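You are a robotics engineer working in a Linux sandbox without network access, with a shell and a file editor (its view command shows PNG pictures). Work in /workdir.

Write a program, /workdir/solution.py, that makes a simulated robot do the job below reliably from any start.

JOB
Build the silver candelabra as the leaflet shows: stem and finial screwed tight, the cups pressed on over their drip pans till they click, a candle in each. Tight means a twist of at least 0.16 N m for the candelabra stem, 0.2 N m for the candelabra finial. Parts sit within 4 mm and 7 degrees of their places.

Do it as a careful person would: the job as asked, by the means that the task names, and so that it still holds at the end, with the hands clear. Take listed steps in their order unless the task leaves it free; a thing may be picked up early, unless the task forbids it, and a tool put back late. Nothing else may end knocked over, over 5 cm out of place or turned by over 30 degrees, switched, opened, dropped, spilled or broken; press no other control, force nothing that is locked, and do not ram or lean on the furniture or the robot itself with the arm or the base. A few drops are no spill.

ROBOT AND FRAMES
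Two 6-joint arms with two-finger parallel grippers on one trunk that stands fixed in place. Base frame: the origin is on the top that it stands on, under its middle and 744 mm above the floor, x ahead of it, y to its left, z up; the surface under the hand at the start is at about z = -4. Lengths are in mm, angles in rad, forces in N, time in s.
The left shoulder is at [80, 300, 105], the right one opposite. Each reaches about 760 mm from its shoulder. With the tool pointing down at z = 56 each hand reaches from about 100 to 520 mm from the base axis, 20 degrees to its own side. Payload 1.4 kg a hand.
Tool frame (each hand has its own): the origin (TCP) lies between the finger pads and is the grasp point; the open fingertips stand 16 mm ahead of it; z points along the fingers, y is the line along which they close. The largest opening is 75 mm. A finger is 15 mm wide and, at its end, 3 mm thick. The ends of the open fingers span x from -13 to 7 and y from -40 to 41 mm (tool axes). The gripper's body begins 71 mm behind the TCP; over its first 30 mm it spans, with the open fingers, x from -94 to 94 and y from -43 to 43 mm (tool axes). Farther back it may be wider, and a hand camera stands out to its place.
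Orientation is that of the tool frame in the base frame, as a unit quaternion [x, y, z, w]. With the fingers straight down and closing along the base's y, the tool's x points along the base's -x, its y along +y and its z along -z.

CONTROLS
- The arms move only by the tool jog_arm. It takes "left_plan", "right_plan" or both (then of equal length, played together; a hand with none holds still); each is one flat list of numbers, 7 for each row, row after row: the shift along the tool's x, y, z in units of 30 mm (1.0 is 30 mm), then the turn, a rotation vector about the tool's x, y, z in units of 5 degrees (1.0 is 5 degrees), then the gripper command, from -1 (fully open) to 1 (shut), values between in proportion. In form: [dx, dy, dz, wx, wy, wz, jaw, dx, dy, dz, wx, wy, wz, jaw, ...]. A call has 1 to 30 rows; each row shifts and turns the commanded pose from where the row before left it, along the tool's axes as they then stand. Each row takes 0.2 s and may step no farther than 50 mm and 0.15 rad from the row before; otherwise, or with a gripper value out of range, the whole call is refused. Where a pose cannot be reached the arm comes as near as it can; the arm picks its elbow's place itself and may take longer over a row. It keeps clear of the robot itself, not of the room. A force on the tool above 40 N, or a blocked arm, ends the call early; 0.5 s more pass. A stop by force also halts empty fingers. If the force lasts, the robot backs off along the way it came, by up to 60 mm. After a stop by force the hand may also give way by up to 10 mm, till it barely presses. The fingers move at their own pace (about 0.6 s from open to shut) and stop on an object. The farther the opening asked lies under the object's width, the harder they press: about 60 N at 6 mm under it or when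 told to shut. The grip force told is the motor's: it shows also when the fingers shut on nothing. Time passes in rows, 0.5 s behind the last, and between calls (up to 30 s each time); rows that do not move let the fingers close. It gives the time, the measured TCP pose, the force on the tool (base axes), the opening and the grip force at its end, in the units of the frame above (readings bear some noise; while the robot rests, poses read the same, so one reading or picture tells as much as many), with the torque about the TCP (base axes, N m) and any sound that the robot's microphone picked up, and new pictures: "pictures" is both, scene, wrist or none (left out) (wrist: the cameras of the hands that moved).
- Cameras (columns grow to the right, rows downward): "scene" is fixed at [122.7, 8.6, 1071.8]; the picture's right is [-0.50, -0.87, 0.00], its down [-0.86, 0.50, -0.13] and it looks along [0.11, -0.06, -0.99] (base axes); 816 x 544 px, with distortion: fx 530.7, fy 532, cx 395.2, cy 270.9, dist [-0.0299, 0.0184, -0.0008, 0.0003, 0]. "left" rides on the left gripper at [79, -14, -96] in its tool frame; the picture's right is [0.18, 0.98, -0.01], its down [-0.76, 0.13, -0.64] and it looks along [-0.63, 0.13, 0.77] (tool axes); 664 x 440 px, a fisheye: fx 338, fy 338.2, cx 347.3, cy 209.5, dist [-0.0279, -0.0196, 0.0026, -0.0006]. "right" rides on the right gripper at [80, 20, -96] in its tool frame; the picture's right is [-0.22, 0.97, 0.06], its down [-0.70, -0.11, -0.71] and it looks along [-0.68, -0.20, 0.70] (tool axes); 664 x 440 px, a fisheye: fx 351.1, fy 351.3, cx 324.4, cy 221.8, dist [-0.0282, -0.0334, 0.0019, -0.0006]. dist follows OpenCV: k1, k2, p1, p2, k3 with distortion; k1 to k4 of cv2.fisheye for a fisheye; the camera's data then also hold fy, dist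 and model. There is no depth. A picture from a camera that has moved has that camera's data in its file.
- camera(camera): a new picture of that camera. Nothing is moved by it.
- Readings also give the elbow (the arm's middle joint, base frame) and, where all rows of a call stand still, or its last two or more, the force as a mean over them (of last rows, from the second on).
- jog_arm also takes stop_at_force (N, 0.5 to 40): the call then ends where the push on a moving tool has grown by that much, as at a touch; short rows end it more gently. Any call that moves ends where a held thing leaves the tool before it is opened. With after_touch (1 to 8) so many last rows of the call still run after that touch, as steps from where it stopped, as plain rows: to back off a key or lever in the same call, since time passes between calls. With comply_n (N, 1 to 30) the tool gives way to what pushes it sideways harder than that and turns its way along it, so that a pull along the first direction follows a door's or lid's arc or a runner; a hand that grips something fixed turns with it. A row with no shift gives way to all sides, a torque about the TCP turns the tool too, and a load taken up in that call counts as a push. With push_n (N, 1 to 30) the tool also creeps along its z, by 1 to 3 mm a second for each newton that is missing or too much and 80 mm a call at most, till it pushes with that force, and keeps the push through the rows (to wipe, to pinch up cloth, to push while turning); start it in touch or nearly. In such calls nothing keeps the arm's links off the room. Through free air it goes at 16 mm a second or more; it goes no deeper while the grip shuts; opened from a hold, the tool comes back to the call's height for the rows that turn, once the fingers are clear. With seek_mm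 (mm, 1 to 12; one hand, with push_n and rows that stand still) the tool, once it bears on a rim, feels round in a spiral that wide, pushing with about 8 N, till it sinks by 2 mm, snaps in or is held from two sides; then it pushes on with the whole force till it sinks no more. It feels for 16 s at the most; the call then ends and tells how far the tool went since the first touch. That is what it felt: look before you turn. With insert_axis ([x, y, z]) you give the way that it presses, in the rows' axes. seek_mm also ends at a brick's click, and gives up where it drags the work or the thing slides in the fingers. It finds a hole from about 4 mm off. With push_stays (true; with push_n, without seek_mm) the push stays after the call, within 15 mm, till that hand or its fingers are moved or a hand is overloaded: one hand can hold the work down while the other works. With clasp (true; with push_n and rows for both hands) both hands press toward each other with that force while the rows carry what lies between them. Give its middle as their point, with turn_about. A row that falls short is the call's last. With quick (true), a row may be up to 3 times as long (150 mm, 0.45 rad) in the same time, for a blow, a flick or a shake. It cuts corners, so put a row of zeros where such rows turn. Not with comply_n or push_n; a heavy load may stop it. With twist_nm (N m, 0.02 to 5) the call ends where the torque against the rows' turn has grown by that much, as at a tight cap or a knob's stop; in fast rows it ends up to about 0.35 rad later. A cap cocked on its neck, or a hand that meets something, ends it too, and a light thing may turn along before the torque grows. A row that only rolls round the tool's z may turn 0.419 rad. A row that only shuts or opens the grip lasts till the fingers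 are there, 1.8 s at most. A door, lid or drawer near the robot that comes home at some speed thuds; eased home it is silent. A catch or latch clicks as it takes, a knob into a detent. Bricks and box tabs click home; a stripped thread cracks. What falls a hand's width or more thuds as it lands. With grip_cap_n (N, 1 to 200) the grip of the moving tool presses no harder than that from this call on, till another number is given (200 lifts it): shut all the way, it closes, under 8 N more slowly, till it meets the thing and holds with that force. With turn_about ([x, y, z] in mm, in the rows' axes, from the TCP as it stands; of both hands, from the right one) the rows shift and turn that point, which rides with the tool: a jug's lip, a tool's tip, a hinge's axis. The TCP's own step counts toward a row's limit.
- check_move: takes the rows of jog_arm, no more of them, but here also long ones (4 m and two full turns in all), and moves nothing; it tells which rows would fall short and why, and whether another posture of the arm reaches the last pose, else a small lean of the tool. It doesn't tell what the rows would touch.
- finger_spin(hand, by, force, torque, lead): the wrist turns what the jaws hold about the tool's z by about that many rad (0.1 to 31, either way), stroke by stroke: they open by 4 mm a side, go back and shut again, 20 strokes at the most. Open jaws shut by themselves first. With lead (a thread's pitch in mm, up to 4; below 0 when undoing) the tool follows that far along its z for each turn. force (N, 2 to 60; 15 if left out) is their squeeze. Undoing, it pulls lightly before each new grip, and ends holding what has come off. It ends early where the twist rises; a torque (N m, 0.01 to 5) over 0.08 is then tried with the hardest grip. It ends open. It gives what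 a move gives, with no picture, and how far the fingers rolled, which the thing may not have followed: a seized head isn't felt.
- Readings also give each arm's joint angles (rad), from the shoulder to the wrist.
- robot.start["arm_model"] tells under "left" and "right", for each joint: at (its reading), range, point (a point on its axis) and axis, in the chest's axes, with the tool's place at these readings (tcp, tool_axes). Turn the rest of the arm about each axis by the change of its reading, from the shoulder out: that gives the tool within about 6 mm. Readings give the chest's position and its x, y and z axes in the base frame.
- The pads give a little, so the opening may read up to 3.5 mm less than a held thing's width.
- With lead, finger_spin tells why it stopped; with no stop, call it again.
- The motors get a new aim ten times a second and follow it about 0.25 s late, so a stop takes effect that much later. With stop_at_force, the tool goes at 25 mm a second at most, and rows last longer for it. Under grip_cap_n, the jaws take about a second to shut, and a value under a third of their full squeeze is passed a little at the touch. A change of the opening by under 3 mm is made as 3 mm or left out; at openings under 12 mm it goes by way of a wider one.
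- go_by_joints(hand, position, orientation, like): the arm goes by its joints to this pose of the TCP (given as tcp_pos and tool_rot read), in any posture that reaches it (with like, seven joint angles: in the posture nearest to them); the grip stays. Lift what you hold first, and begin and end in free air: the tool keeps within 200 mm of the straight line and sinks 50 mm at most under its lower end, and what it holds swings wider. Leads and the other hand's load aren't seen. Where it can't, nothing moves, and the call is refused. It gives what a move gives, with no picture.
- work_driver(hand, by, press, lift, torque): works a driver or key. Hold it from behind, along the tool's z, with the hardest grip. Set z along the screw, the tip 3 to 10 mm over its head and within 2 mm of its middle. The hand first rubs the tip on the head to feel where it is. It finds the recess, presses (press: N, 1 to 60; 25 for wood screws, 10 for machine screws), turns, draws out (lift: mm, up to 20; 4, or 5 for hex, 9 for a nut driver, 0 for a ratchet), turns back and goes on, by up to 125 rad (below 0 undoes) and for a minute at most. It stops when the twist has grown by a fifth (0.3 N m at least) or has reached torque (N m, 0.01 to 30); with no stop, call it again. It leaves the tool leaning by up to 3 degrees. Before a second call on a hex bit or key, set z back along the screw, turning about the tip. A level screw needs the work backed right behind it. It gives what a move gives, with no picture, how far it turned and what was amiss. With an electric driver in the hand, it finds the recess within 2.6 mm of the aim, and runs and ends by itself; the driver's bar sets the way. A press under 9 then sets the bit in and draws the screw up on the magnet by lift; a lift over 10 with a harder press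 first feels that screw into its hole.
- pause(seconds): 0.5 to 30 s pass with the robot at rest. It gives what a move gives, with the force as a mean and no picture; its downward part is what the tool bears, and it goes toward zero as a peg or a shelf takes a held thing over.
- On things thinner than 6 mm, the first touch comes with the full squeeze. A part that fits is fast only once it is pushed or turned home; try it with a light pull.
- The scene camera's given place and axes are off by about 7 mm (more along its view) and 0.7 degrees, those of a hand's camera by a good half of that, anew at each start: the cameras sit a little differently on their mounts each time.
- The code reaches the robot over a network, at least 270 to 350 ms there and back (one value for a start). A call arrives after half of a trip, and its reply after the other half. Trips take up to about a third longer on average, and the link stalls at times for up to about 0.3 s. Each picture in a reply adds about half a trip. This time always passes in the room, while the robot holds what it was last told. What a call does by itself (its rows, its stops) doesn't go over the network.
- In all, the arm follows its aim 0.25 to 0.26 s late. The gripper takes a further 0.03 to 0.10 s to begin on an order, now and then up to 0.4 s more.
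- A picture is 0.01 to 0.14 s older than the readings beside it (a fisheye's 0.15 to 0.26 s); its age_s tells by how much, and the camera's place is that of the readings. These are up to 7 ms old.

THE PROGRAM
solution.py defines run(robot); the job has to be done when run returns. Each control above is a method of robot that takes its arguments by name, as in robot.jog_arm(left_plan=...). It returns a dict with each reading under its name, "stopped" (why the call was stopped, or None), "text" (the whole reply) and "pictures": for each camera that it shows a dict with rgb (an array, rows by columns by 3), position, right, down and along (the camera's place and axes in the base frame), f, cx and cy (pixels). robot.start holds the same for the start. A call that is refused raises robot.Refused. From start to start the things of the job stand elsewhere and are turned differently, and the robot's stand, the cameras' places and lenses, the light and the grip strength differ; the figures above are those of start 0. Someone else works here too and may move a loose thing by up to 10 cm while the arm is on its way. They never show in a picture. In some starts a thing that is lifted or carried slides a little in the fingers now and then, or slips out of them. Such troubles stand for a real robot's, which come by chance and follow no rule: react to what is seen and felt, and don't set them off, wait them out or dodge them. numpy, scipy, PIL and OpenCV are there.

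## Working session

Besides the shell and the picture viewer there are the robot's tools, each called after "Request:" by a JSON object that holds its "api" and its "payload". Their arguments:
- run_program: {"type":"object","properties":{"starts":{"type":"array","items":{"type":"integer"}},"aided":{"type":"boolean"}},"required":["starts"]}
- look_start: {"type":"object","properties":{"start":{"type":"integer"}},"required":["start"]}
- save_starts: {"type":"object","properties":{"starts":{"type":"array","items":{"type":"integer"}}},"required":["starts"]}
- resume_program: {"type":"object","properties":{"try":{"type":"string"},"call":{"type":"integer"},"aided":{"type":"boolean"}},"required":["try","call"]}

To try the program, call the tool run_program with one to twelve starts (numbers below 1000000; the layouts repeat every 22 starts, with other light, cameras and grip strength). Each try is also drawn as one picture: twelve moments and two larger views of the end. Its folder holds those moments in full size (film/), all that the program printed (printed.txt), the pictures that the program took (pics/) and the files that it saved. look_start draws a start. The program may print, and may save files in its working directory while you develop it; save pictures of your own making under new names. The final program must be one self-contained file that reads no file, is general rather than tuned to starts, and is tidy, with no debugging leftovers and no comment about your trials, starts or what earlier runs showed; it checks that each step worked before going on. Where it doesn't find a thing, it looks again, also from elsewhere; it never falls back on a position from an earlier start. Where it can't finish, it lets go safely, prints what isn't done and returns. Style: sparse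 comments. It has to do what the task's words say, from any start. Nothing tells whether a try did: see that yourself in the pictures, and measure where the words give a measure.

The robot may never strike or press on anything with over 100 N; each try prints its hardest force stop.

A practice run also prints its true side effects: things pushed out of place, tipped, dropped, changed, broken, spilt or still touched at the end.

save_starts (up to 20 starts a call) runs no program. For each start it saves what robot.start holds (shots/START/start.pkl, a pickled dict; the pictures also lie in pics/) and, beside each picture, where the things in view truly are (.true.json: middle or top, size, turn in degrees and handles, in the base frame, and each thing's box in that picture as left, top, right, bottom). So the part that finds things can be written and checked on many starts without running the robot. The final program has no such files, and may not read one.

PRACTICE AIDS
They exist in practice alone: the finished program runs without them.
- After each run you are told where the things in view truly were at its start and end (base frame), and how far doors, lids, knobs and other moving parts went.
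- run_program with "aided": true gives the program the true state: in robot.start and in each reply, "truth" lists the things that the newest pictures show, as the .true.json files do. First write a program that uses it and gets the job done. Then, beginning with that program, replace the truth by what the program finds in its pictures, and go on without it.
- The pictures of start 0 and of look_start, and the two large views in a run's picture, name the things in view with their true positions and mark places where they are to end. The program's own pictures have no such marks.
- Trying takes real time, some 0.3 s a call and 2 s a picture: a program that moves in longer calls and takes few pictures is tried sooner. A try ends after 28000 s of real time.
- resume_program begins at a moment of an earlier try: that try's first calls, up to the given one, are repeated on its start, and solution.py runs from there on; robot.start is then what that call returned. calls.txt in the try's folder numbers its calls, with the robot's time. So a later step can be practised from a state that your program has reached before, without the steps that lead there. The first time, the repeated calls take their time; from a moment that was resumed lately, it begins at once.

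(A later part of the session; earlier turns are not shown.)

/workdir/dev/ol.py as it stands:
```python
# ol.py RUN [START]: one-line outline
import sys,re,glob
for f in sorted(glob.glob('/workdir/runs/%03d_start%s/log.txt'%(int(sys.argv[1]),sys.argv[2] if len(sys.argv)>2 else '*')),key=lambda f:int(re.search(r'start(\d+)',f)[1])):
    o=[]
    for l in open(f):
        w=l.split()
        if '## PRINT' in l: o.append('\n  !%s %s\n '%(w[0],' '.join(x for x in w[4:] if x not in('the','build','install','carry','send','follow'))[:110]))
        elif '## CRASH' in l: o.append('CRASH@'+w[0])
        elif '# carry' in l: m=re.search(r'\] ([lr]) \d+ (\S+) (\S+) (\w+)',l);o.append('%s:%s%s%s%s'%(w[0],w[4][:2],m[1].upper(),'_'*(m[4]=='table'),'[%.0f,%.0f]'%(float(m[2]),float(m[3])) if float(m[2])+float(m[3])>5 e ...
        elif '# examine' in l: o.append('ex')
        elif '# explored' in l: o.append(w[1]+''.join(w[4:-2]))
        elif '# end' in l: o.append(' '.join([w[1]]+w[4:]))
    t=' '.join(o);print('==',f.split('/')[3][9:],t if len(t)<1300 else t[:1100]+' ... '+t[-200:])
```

Request:
{"api": "run_program", "payload": {"starts": [22,25,26,28,30,33,36,37], "aided": true}}

```text
start 22: the program ran to its end; ended at 2812 s after 1267 calls; force stops 0; side effects: none; picture: runs/032_start22/film.png
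truly, at the start (base frame, mm): candelabra foot middle [420.0, -33.0, 19.0], turned -105.0 degrees; candelabra hub middle [129.0, -17.0, 7.0], turned -159.0 degrees; candelabra arm middle [308.0, 127.0, 9.0], turned 5.0 degrees; drip pan middle [222.0, -205.0, 17.0], turned 53.0 degrees; red candle middle [224.0, -328.0, 51.0], turned 178.0 degrees; candelabra arm middle [220.0, 199.0, 11.0], turned -106.0 degrees; drip pan middle [302.0, -203.0, 17.0], turned 6.0 degrees; red candle middle [307.0, -355.0, 51.0], turned -177.0 degrees; candelabra arm middle [297.0, 265.0, 15.0], turned -109.0 degrees; drip pan middle [382.0, -200.0, 17.0], turned -7.0 degrees; red candle middle [387.0, -352.0, 51.0], turned 108.0 degrees; candelabra arm middle [617.0, 263.0, 5.0], turned -153.0 degrees; drip pan middle [462.0, -197.0, 17.0], turned 87.0 degrees; red candle middle [467.0, -349.0, 51.0], turned -44.0 degrees; candelabra stem middle [441.0, 84.0, 11.0], turned -153.0 degrees; candle cup middle [183.0, -120.0, 9.0], turned -32.0 degrees
truly, at the end (base frame, mm): candelabra foot middle [416.0, -33.0, 19.0], turned -110.0 degrees; candelabra hub middle [416.0, -33.0, 126.0], turned 151.0 degrees; candelabra arm middle [387.0, -87.0, 146.0], turned -119.0 degrees; drip pan middle [463.0, 52.0, 164.0], turned 116.0 degrees; red candle middle [224.0, -328.0, 51.0], turned 178.0 degrees; candelabra arm middle [470.0, -63.0, 146.0], turned -29.0 degrees; drip pan middle [331.0, 14.0, 164.0], turned -5.0 degrees; red candle middle [307.0, -354.0, 51.0], turned -177.0 degrees; candelabra arm middle [445.0, 20.0, 146.0], turned 61.0 degrees; drip pan middle [500.0, -81.0, 164.0], turned 8.0 degrees; red candle middle [387.0, -352.0, 51.0], turned 108.0 degrees; candelabra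 arm middle [363.0, -4.0, 146.0], turned 151.0 degrees; drip pan middle [369.0, -119.0, 164.0], turned 42.0 degrees; red candle middle [467.0, -349.0, 51.0], turned -44.0 degrees; candelabra stem middle [416.0, -33.0, 89.0], turned -65.0 degrees; candelabra finial middle [416.0, -33.0, 171.0], turned 132.0 degrees

start 25: the program ran to its end; ended at 2076 s after 882 calls; force stops 0; side effects: candelabra pan is still touched; picture: runs/032_start25/film.png
truly, at the start (base frame, mm): candelabra foot middle [268.0, -2.0, 22.0], turned 109.0 degrees; candelabra hub middle [216.0, 180.0, 16.0], turned -72.0 degrees; candelabra arm middle [243.0, 272.0, 13.0], turned -15.0 degrees; drip pan middle [183.0, -246.0, 20.0], turned 85.0 degrees; red candle middle [183.0, -398.0, 53.0], turned 148.0 degrees; candelabra arm middle [570.0, 180.0, 11.0], turned 75.0 degrees; drip pan middle [263.0, -246.0, 20.0], turned -118.0 degrees; red candle middle [263.0, -398.0, 53.0], turned -168.0 degrees; candelabra arm middle [504.0, 21.0, 7.0], turned 115.0 degrees; drip pan middle [343.0, -246.0, 20.0], turned -125.0 degrees; red candle middle [343.0, -398.0, 53.0], turned -35.0 degrees; candelabra arm middle [436.0, 183.0, 15.0], turned -176.0 degrees; drip pan middle [423.0, -246.0, 20.0], turned 137.0 degrees; red candle middle [423.0, -398.0, 53.0], turned -166.0 degrees; candelabra stem middle [604.0, 303.0, 15.0], turned 36.0 degrees; candelabra finial middle [465.0, -110.0, 12.0], turned 3.0 degrees
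truly, at the end (base frame, mm): candelabra foot middle [268.0, 0.0, 22.0], turned 108.0 degrees; candelabra hub middle [268.0, 1.0, 128.0], turned -135.0 degrees; candelabra arm middle [311.0, -43.0, 148.0], turned -45.0 degrees; drip pan middle [337.0, 70.0, 166.0], turned 128.0 degrees; red candle middle [183.0, -398.0, 53.0], turned 148.0 degrees; candelabra arm middle [225.0, 44.0, 148.0], turned 135.0 degrees; drip pan middle [278.0, -498.0, 234.0], turned -109.0 degrees; red candle middle [263.0, -398.0, 53.0], turned -168.0 degrees; candelabra arm middle [225.0, -42.0, 148.0], turned -135.0 degrees; drip pan middle [199.0, -68.0, 166.0], turned -63.0 degrees; red candle middle [343.0, -398.0, 53.0], turned -35.0 degrees; candelabra arm middle [311.0, 44.0, 148.0], turned 45.0 degrees; drip pan middle [336.0, -68.0, 166.0], turned 136.0 degrees; red candle middle [423.0, -398.0, 53.0], turned -166.0 degrees; candelabra stem middle [268.0, 0.0, 92.0], turned 109.0 degrees; candelabra finial middle [268.0, 0.0, 173.0], turned 176.0 degrees
Stopped, as too much has gone wrong. Not done: 4 candle, 1 pan, 4 cup.

start 26: the program ran to its end; ended at 4474 s after 1876 calls; force stops 0; side effects: none; picture: runs/032_start26/film.png
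truly, at the start (base frame, mm): candelabra foot middle [329.0, -80.0, 16.0], turned -91.0 degrees; candelabra hub middle [118.0, -22.0, 4.0], turned -165.0 degrees; candelabra arm middle [451.0, 211.0, 9.0], turned 40.0 degrees; drip pan middle [206.0, -260.0, 14.0], turned 59.0 degrees; red candle middle [214.0, -412.0, 48.0], turned -46.0 degrees; candelabra arm middle [346.0, 176.0, 9.0], turned 135.0 degrees; drip pan middle [286.0, -256.0, 14.0], turned 160.0 degrees; red candle middle [294.0, -407.0, 48.0], turned -43.0 degrees; candelabra arm middle [209.0, 236.0, 9.0], turned 158.0 degrees; drip pan middle [366.0, -251.0, 14.0], turned 15.0 degrees; red candle middle [382.0, -374.0, 48.0], turned 9.0 degrees; candelabra arm middle [468.0, 84.0, 6.0], turned 175.0 degrees; drip pan middle [446.0, -247.0, 14.0], turned -137.0 degrees; red candle middle [461.0, -371.0, 48.0], turned 108.0 degrees; candelabra stem middle [460.0, -127.0, 7.0], turned -133.0 degrees; candelabra finial middle [465.0, -26.0, 6.0], turned -51.0 degrees
truly, at the end (base frame, mm): candelabra foot middle [343.0, -130.0, 16.0], turned -151.0 degrees; candelabra hub middle [343.0, -129.0, 123.0], turned -109.0 degrees; candelabra arm middle [285.0, -110.0, 143.0], turned 161.0 degrees; drip pan middle [206.0, -260.0, 14.0], turned 59.0 degrees; red candle middle [214.0, -412.0, 48.0], turned -46.0 degrees; candelabra arm middle [324.0, -187.0, 143.0], turned -109.0 degrees; drip pan middle [286.0, -256.0, 14.0], turned 160.0 degrees; red candle middle [294.0, -407.0, 48.0], turned -43.0 degrees; candelabra arm middle [401.0, -148.0, 143.0], turned -19.0 degrees; drip pan middle [366.0, -251.0, 14.0], turned 15.0 degrees; red candle middle [382.0, -374.0, 48.0], turned 9.0 degrees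; candelabra arm middle [362.0, -72.0, 143.0], turned 71.0 degrees; drip pan middle [446.0, -247.0, 14.0], turned -137.0 degrees; red candle middle [461.0, -371.0, 48.0], turned 108.0 degrees; candelabra stem middle [343.0, -130.0, 86.0], turned 114.0 degrees; candelabra finial middle [343.0, -130.0, 168.0], turned 91.0 degrees

start 28: the program ran to its end; ended at 1529 s after 586 calls; force stops 0; side effects: none; picture: runs/032_start28/film.png
truly, at the start (base frame, mm): candelabra foot middle [407.0, -270.0, 16.0], turned -155.0 degrees; candelabra hub middle [302.0, -60.0, 11.0], turned -173.0 degrees; candelabra arm middle [246.0, -169.0, 1.0], turned -98.0 degrees; drip pan middle [309.0, -462.0, 14.0], turned 57.0 degrees; red candle middle [352.0, -607.0, 47.0], turned 16.0 degrees; candelabra arm middle [175.0, -143.0, 5.0], turned 132.0 degrees; drip pan middle [385.0, -439.0, 14.0], turned 92.0 degrees; red candle middle [429.0, -584.0, 47.0], turned 179.0 degrees; candelabra arm middle [140.0, 74.0, 5.0], turned 81.0 degrees; drip pan middle [462.0, -416.0, 14.0], turned 35.0 degrees; red candle middle [506.0, -561.0, 47.0], turned -77.0 degrees; candelabra arm middle [506.0, 54.0, 5.0], turned -162.0 degrees; drip pan middle [538.0, -393.0, 14.0], turned -50.0 degrees; red candle middle [582.0, -538.0, 47.0], turned -151.0 degrees; candelabra stem middle [313.0, -146.0, 6.0], turned -143.0 degrees; candelabra finial middle [223.0, 53.0, 14.0], turned -106.0 degrees
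truly, at the end (base frame, mm): candelabra foot middle [403.0, -273.0, 16.0], turned -161.0 degrees; candelabra hub middle [403.0, -273.0, 122.0], turned -153.0 degrees; candelabra arm middle [246.0, -169.0, 1.0], turned -98.0 degrees; drip pan middle [309.0, -462.0, 14.0], turned 57.0 degrees; red candle middle [352.0, -607.0, 47.0], turned 16.0 degrees; candelabra arm middle [175.0, -143.0, 5.0], turned 132.0 degrees; drip pan middle [385.0, -439.0, 14.0], turned 92.0 degrees; red candle middle [429.0, -584.0, 47.0], turned 179.0 degrees; candelabra arm middle [457.0, -245.0, 142.0], turned 27.0 degrees; drip pan middle [462.0, -416.0, 14.0], turned 35.0 degrees; red candle middle [506.0, -561.0, 47.0], turned -77.0 degrees; candelabra arm middle [506.0, 54.0, 5.0], turned -162.0 degrees; drip pan middle [538.0, -393.0, 14.0], turned -50.0 degrees; red candle middle [582.0, -538.0, 47.0], turned -151.0 degrees; candelabra stem middle [403.0, -273.0, 86.0], turned -120.0 degrees; candelabra finial middle [403.0, -273.0, 167.0], turned 147.0 degrees

start 30: the program ran to its end; ended at 2586 s after 1070 calls; force stops 0; side effects: fountain spacer tipped; fountain spacer was pushed out of place; picture: runs/032_start30/film.png
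truly, at the start (base frame, mm): candelabra foot middle [350.0, -130.0, 17.0], turned -101.0 degrees; candelabra hub middle [382.0, 79.0, 12.0], turned -123.0 degrees; candelabra arm middle [257.0, -59.0, 2.0], turned 157.0 degrees; drip pan middle [199.0, -296.0, 15.0], turned -99.0 degrees; red candle middle [176.0, -446.0, 48.0], turned 179.0 degrees; candelabra arm middle [303.0, 161.0, 14.0], turned 177.0 degrees; drip pan middle [278.0, -309.0, 15.0], turned 156.0 degrees; red candle middle [255.0, -459.0, 48.0], turned 69.0 degrees; candelabra arm middle [168.0, 121.0, 6.0], turned -116.0 degrees; drip pan middle [358.0, -321.0, 15.0], turned -155.0 degrees; red candle middle [334.0, -471.0, 48.0], turned -24.0 degrees; candelabra arm middle [525.0, 135.0, 6.0], turned -19.0 degrees; drip pan middle [437.0, -333.0, 15.0], turned 42.0 degrees; red candle middle [413.0, -484.0, 48.0], turned 99.0 degrees; candelabra stem middle [216.0, -127.0, 7.0], turned -154.0 degrees; candelabra finial middle [427.0, -64.0, 7.0], turned 97.0 degrees
truly, at the end (base frame, mm): candelabra foot middle [350.0, -131.0, 17.0], turned -102.0 degrees; candelabra hub middle [349.0, -131.0, 123.0], turned -61.0 degrees; candelabra arm middle [296.0, -160.0, 143.0], turned -151.0 degrees; drip pan middle [254.0, -18.0, -1.0], turned -67.0 degrees; red candle middle [176.0, -446.0, 48.0], turned 179.0 degrees; candelabra arm middle [378.0, -185.0, 143.0], turned -61.0 degrees; drip pan middle [395.0, -216.0, 161.0], turned -156.0 degrees; red candle middle [255.0, -459.0, 48.0], turned 69.0 degrees; candelabra arm middle [402.0, -101.0, 143.0], turned 29.0 degrees; drip pan middle [434.0, -84.0, 161.0], turned -125.0 degrees; red candle middle [334.0, -471.0, 48.0], turned -24.0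 degrees; candelabra arm middle [320.0, -78.0, 143.0], turned 119.0 degrees; drip pan middle [264.0, -178.0, 161.0], turned 84.0 degrees; red candle middle [413.0, -484.0, 48.0], turned 99.0 degrees; candelabra stem middle [350.0, -131.0, 87.0], turned 52.0 degrees; candelabra finial middle [350.0, -131.0, 168.0], turned 30.0 degrees
Stopped, as no hand can move the pan. Not done: 4 candle, 1 pan, 4 cup.

start 33: the program ran to its end; ended at 2222 s after 954 calls; force stops 0; side effects: none; picture: runs/032_start33/film.png
truly, at the start (base frame, mm): candelabra foot middle [370.0, -104.0, 19.0], turned 98.0 degrees; candelabra hub middle [253.0, -135.0, 7.0], turned 56.0 degrees; candelabra arm middle [174.0, 59.0, 7.0], turned -106.0 degrees; drip pan middle [191.0, -273.0, 17.0], turned -106.0 degrees; red candle middle [168.0, -423.0, 51.0], turned 37.0 degrees; candelabra arm middle [554.0, 165.0, 8.0], turned -34.0 degrees; drip pan middle [270.0, -285.0, 17.0], turned -64.0 degrees; red candle middle [247.0, -435.0, 51.0], turned -75.0 degrees; candelabra arm middle [204.0, 197.0, 8.0], turned 148.0 degrees; drip pan middle [350.0, -297.0, 17.0], turned -154.0 degrees; red candle middle [333.0, -421.0, 51.0], turned 96.0 degrees; candelabra arm middle [420.0, 70.0, 12.0], turned 36.0 degrees; drip pan middle [429.0, -310.0, 17.0], turned -99.0 degrees; red candle middle [405.0, -460.0, 51.0], turned -173.0 degrees; candelabra stem middle [501.0, 16.0, 14.0], turned -136.0 degrees; candelabra finial middle [293.0, 352.0, 17.0], turned 97.0 degrees
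truly, at the end (base frame, mm): candelabra foot middle [364.0, -99.0, 19.0], turned 97.0 degrees; candelabra hub middle [364.0, -99.0, 126.0], turned 46.0 degrees; candelabra arm middle [319.0, -57.0, 146.0], turned 136.0 degrees; drip pan middle [298.0, -248.0, 9.0], turned -144.0 degrees; red candle middle [168.0, -423.0, 51.0], turned 37.0 degrees; candelabra arm middle [408.0, -141.0, 146.0], turned -44.0 degrees; drip pan middle [293.0, -32.0, 164.0], turned -34.0 degrees; red candle middle [247.0, -435.0, 51.0], turned -75.0 degrees; candelabra arm middle [406.0, -55.0, 146.0], turned 46.0 degrees; drip pan middle [296.0, -169.0, 164.0], turned -125.0 degrees; red candle middle [333.0, -421.0, 51.0], turned 96.0 degrees; candelabra arm middle [321.0, -143.0, 146.0], turned -134.0 degrees; drip pan middle [430.0, -29.0, 164.0], turned -44.0 degrees; red candle middle [405.0, -460.0, 51.0], turned -173.0 degrees; candelabra stem middle [364.0, -99.0, 89.0], turned 166.0 degrees; candelabra finial middle [364.0, -99.0, 171.0], turned 165.0 degrees
Stopped, as no hand can move the pan. Not done: 4 candle, 1 pan, 4 cup.

start 36: the program ran to its end; ended at 2567 s after 1112 calls; force stops 6, the hardest at 40 N; side effects: none; picture: runs/032_start36/film.png
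truly, at the start (base frame, mm): candelabra foot middle [368.0, 77.0, 19.0], turned -101.0 degrees; candelabra hub middle [589.0, 394.0, 6.0], turned 46.0 degrees; candelabra arm middle [277.0, 271.0, 9.0], turned 91.0 degrees; drip pan middle [217.0, -57.0, 17.0], turned 28.0 degrees; red candle middle [186.0, -206.0, 50.0], turned -71.0 degrees; candelabra arm middle [163.0, 291.0, 4.0], turned -69.0 degrees; drip pan middle [295.0, -73.0, 17.0], turned 135.0 degrees; red candle middle [264.0, -222.0, 50.0], turned 106.0 degrees; candelabra arm middle [183.0, 516.0, 4.0], turned -145.0 degrees; drip pan middle [373.0, -89.0, 17.0], turned -112.0 degrees; red candle middle [355.0, -211.0, 50.0], turned -47.0 degrees; candelabra arm middle [400.0, 355.0, 12.0], turned -145.0 degrees; drip pan middle [452.0, -105.0, 17.0], turned -122.0 degrees; red candle middle [421.0, -254.0, 50.0], turned -14.0 degrees; candelabra stem middle [342.0, 221.0, 11.0], turned 149.0 degrees; candelabra finial middle [291.0, 194.0, 9.0], turned -38.0 degrees
truly, at the end (base frame, mm): candelabra foot middle [368.0, 78.0, 19.0], turned -101.0 degrees; candelabra hub middle [368.0, 78.0, 125.0], turned 45.0 degrees; candelabra arm middle [326.0, 122.0, 145.0], turned 135.0 degrees; drip pan middle [436.0, 9.0, 163.0], turned -21.0 degrees; red candle middle [186.0, -206.0, 50.0], turned -71.0 degrees; candelabra arm middle [325.0, 36.0, 145.0], turned -135.0 degrees; drip pan middle [298.0, 11.0, 163.0], turned 117.0 degrees; red candle middle [264.0, -222.0, 50.0], turned 106.0 degrees; candelabra arm middle [411.0, 35.0, 145.0], turned -45.0 degrees; drip pan middle [437.0, 147.0, 163.0], turned -140.0 degrees; red candle middle [355.0, -211.0, 50.0], turned -47.0 degrees; candelabra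 arm middle [411.0, 121.0, 145.0], turned 45.0 degrees; drip pan middle [300.0, 148.0, 163.0], turned -152.0 degrees; red candle middle [421.0, -254.0, 50.0], turned -14.0 degrees; candelabra stem middle [368.0, 78.0, 89.0], turned 70.0 degrees; candelabra finial middle [368.0, 78.0, 170.0], turned 102.0 degrees

start 37: the program ran to its end; ended at 2124 s after 833 calls; force stops 0; side effects: none; picture: runs/032_start37/film.png
truly, at the start (base frame, mm): candelabra foot middle [368.0, -191.0, 16.0], turned 140.0 degrees; candelabra hub middle [402.0, -33.0, 7.0], turned 164.0 degrees; candelabra arm middle [235.0, 160.0, 12.0], turned -179.0 degrees; drip pan middle [252.0, -373.0, 14.0], turned -154.0 degrees; red candle middle [261.0, -524.0, 47.0], turned 39.0 degrees; candelabra arm middle [212.0, 21.0, 8.0], turned 107.0 degrees; drip pan middle [331.0, -368.0, 14.0], turned -71.0 degrees; red candle middle [341.0, -520.0, 47.0], turned -55.0 degrees; candelabra arm middle [439.0, 167.0, 11.0], turned -166.0 degrees; drip pan middle [411.0, -363.0, 14.0], turned 77.0 degrees; red candle middle [421.0, -515.0, 47.0], turned 122.0 degrees; candelabra arm middle [435.0, 207.0, 32.0], turned 6.0 degrees; drip pan middle [491.0, -358.0, 14.0], turned -155.0 degrees; red candle middle [496.0, -482.0, 47.0], turned 102.0 degrees; candelabra finial middle [561.0, 121.0, 6.0], turned 57.0 degrees; candle cup middle [590.0, -441.0, 6.0], turned 40.0 degrees
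truly, at the end (base frame, mm): candelabra foot middle [365.0, -191.0, 16.0], turned 136.0 degrees; candelabra arm middle [391.0, -246.0, 142.0], turned -64.0 degrees; drip pan middle [252.0, -373.0, 14.0], turned -154.0 degrees; red candle middle [261.0, -524.0, 47.0], turned 39.0 degrees; drip pan middle [331.0, -368.0, 14.0], turned -71.0 degrees; red candle middle [341.0, -520.0, 47.0], turned -55.0 degrees; candelabra arm middle [419.0, -164.0, 142.0], turned 26.0 degrees; drip pan middle [411.0, -363.0, 14.0], turned 77.0 degrees; red candle middle [421.0, -515.0, 47.0], turned 122.0 degrees; candelabra arm middle [317.0, 142.0, 33.0], turned -3.0 degrees; drip pan middle [491.0, -358.0, 14.0], turned -155.0 degrees; red candle middle [496.0, -482.0, 47.0], turned 102.0 degrees; candelabra stem middle [365.0, -191.0, 86.0], turned 139.0 degrees; candle cup middle [590.0, -441.0, 6.0], turned 40.0 degrees; candle cup middle [375.0, -576.0, 6.0], turned -19.0 degrees; candle cup middle [386.0, -457.0, 14.0], turned -27.0 degrees
```

```bash
cd /workdir; python3 dev/ol.py 032 | cut -c1-420
```

```text
== 22 t225{} 103:stL 196:huR ex 241:fiL_ 258:fiR 
  !537 finial is not tight screw
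  575:arL[2,4] 609:arL 
  !622 arm is gone insert reach move check_hold
  651:arL ex 695:arL_ 711:arR 760:arL 
  !848 arm does not go in insert
  874:arL 911:paL 943:paR 977:paL 1016:paR ex 1064:cuR 
  !1118 cup has not clicked press
  
  !1150 cup has not clicked press
  
  !1184 cup has not clicked press
  1196:cuR 
  !1253 cup has not clicked press
  t2811 real 3973 busy 3453 cpu 296 mem 372
== 25 t390{} 150:stL_ 168:stL 265:huL 299:fiR 438:arL 476:arL ex 545:arL_ 563:arR 602:arR_ 624:arR[1,8] 662:paR 695:paR 726:paL 764:paR 
  !851 pan does not go in insert
  
  !854 goal is out of reach recover set_down put_down reach move route
  
  !855 goal is out of reach recover set_down put_down reach move route
  
  !856 goal is out of reach recover set_down put_down reach move route
  
  !857 goal is out of reach recover set_down put_down reach move route
  
  !858 goal is out of reach recover set_down put_down reach move route
  
  !859 goal is out of reach recover set_down put_down reach move route
  
  !860 goal is out of reach recover set_down put_down reach move route
  
  !861 goal is out of reach recover set_down put_down reach move route
  
  !862 goal is out of reach recover set_down put_down reach move route
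  
  !863 goal is out of reach recover set_down put_down reach move route
  
  !864 goal is out of reach recover set_down put_down reach move route
  
  !865 goal is out of reach recover set_down put_down reach move route
  
  !866 goal is out of reach recover set_down  ... e
  
  !880 goal is out of reach recover set_down put_down reach move route
  
  !880 Stopped, as too much has gone wrong. Not done: 4 candle, 1 pan, 4 cup.
  t2076 real 2991 busy 2524 cpu 237 mem 369
== 26 t224{} 103:stR 200:huL 244:fiR_ 264:fiL 423:arL 457:arR[2,7] 
  !497 arm is gone insert engage go check_hold
  714:arL_ 733:arR 
  !823 arm does not go in insert
  
  !1065 hub is gone screw approach
  1324:arL 1355:arL 1386:arR 
  !1424 a arm is not to be found
  
  !1652 a arm is not to be found
  t4474 real 5085 busy 4371 cpu 481 mem 378
== 28 t341{} 133:stR 225:huR 259:fiR_ 
  !278 finial is gone set_down put_down
  287:fiR 433:arL 473:arR[1,8] 
  !479 arm is gone pick
  495:arR[3,9] 
  !500 arm is gone pick
  514:arR[4,9] 
  !517 arm is gone pick
  531:arR[5,9] 
  !534 arm is gone pick
  546:arR[6,9] 
  !551 arm is gone pick
  567:arR[8,9] 
  !572 arm is gone pick
  t1529 real 1974 busy 1597 cpu 171 mem 372
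== 30 t230{} 103:stL 198:huR 
  !201 hub is gone pick
  213:huL 249:fiR_ 270:fiR ex 414:arR 449:arR 488:arL 525:arL 559:arL 599:arL 636:paR 672:paR 710:paR 745:paR 
  !794 pan is gone insert check_seat
  1009:paL 
  !1041 pan is gone insert check_seat
  1068:paL[inf,inf] 
  !1068 Stopped, as no hand can move pan. Not done: 4 candle, 1 pan, 4 cup.
  t2586 real 3450 busy 2920 cpu 281 mem 378
== 33 t225{} 103:stL 194:huR 228:fiL 356:arL_ 377:arR 426:arL 466:arL[1,7] 502:arL 533:arR_ 554:arR 
  !646 arm does not go in insert
  670:arR[1,8] 745:paR 776:paR 810:paR 842:paR 
  !925 pan is gone insert check_seat
  952:paL[inf,inf] 
  !952 Stopped, as no hand can move pan. Not done: 4 candle, 1 pan, 4 cup.
  t2221 real 3306 busy 2829 cpu 250 mem 371
== 36 t223{} 103:stL 196:huL_ 
  !199 hub is gone pick
  ex 217:huL_[20,0] 235:huL 269:fiL 429:arL_ 445:arR 481:arR 514:arL 549:arR 585:arL_ 606:arR ex 651:arL_ 668:arR[1,4] 
  !697 arm is gone insert sink check_hold
  728:arL[2,4] 764:paL 799:paR 839:paL 888:paL 918:cuR 
  !972 left arm stopped: stopped in row 5 (left hand): force on tool passed its limit at 40 N (the readings are from 
  
  !1005 left arm stopped: stopped in row 5 (left hand): force on tool passed its limit at 40 N (the readings are from 
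  
  !1037 left arm stopped: stopped in row 3 (left hand): force on tool passed its limit at 40 N (the readings are from 
  
  !1068 left arm stopped: stopped in row 5 (left hand): force on tool passed its limit at 40 N (the readings are from 
  
  !1097 left arm stopped: stopped in row 5 (left hand): force on tool passed its limit at 40 N (the readings are from 
  t2567 real 3683 busy 3131 cpu 308 mem 364
== 37 t273{} 109:stR_ 127:stR 220:huL 262:fiL_ 282:fiR 419:arL 
  !448 arm is gone insert engage go check_hold
  476:arL 521:arR 555:arR_ 
  !567 arm is gone set_down put_down reach move check_hold
  597:arR_ 
  !616 arm is gone set_down put_down
  628:arR 663:arR 
  !673 arm is gone insert reach move check_hold
  705:arR 
  !716 arm is gone insert reach move check_hold
  ex 755:arR 
  !768 arm is gone insert reach move check_hold
  794:arR[4,1] 
  !807 arm is gone insert reach move check_hold
  t2123 real 2728 busy 2245 cpu 247 mem 385
```

```bash
cp /tmp/mockall /workdir/dev/mockall.txt; cut -c1-330 /tmp/mockall | sed 's/pr42 //g; s/pl42 //g'
```

```text
1 cpu66 t521 stR_ stR r170 huR_ huR fiR_ fiR r135 arR arR^ arR_ arR arR[9,1] arL[inf,inf] STUCK no hand can move the arm
3 cpu157 t1137 stL_ stR l170 huL fiR l135 arL arL arL_ arR arR_ arR[1,5] paR paR paR paR cuR cuL cuL cuR_ cuR caR caR caR caR
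4 cpu347 t1212 stR r170 huL fiL_ fiR r135 arL arL_ arR[1,4] arL^ arL_ arR arR[1,7] paR paR paR paR cuR cuR cuR_ cuL cuR_ cuR caR caR caR caR
5 cpu115 t1206 stR l100 huR fiL r115 arL arL^ arL arR_ arR arL_ arL[1,4] paR paR paR paR_ paL[4,2] nohelper cuR cuR cuR cuR_ cuL pl50 caR caR caR caR_ caL nohelper
7 cpu147 t1198 stR r170 huR_ huR fiR r135 arR_ arR arL^ arL[2,11] arL arL_ arR paR paR paR paR cuR cuR cuR_ cuR cuR_[25,0] cuR caR caR caR caR
8 cpu185 t1198 cuR_ stR r170 huR fiR_ fiR r135 arL arR^[2,5] arL arR arL paR paR paR paR cuL cuR_ cuR cuR_ cuR cuR_ cuL caR caR caR caR
9 cpu87 t594 stL_ stL r45 huR fiR_ fiR r95 arL arR[12,13] arR_ arR_ arR_ arR_ arR_ arR_ arR_ arR_ arR_ arR_ STUCK loop
10 cpu79 t594 stR l145 huR fiR_ fiR r125 arL arL^[5,12] arL arR[0,5] arL_ arR_ arR_ arR_ arR_ arR_ arR_ arR_ STUCK loop
11 cpu164 t1237 stR r170 huR fiL r135 arL arR^[2,5] arL arR arR^ arR_ arR paR paR paR paR cuR cuR_ cuR cuR_ cuR caR_ cuR_ cuL caR caR caR caR
12 cpu144 t1229 stL_ stR r170 huR fiR r135 arL arR^ arR^ arL arR^ arL arR paR paR paR paR cuR cuR cuR cuR_ cuR caR caR caR caR
13 cpu170 t1293 cuR_ stR_ stR r170 huR fiR_ fiR r135 arL[1,4] arR^ arR^ arL arR^ arR_ arL arR paR paR paR paR cuR cuR cuR cuL_ cuR caR caR caR caR
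14 cpu170 t1184 stL l170 huL_ huL fiL l135 arL arL arL_ arR arL^ arL_ arR paL paL paR paL cuR cuR cuR cuR_ cuL caL caR caL caL
15 cpu164 t1157 stR_ stR r170 huL fiL_ fiR r135 arL_ arL[2,6] arL[1,5] arR arR_ arL paR paR paR paR cuR cuR cuR cuR_ cuR caR caR caR caR
16 cpu165 t1235 stR r170 huR fiR r135 arR[0,4] arR^ arR^ arL arR^ arL arR_ arR paR paR paR paR cuR cuR cuR_ cuR cuR_ cuR caR caR caR caR
19 cpu194 t1349 stL_ stL r170 huR fiL_ fiL r135 arR arL^ arL arR^[1,4] arL arR paR paR paR paR cuR cuR_ cuL cuR_ cuL cuR_ cuR caR caR caR caR
20 cpu109 t646 stR r100 huR_ huR fiR_ fiR r115 arR_ arR arR^ arR_ arR arR_ arR_ arR_ arR_ arR_ arR_[17,24] arR_ STUCK loop
```

```bash
cd /workdir && ls && wc -l src/*.py
```

```text
dev
pics
runs
shots
solution.py
src
start0
tools_truth.py
   112 src/00_head.py
    71 src/10_arm.py
   156 src/20_shapes.py
    39 src/25_parts.py
   100 src/26_grasps.py
   113 src/28_view.py
   108 src/30_fit.py
   172 src/40_robot.py
   217 src/50_room.py
   109 src/55_calibration.py
   203 src/56_ground.py
   172 src/58_search.py
   235 src/70_hands.py
   382 src/80_joining.py
   306 src/90_planning.py
  2495 total
```

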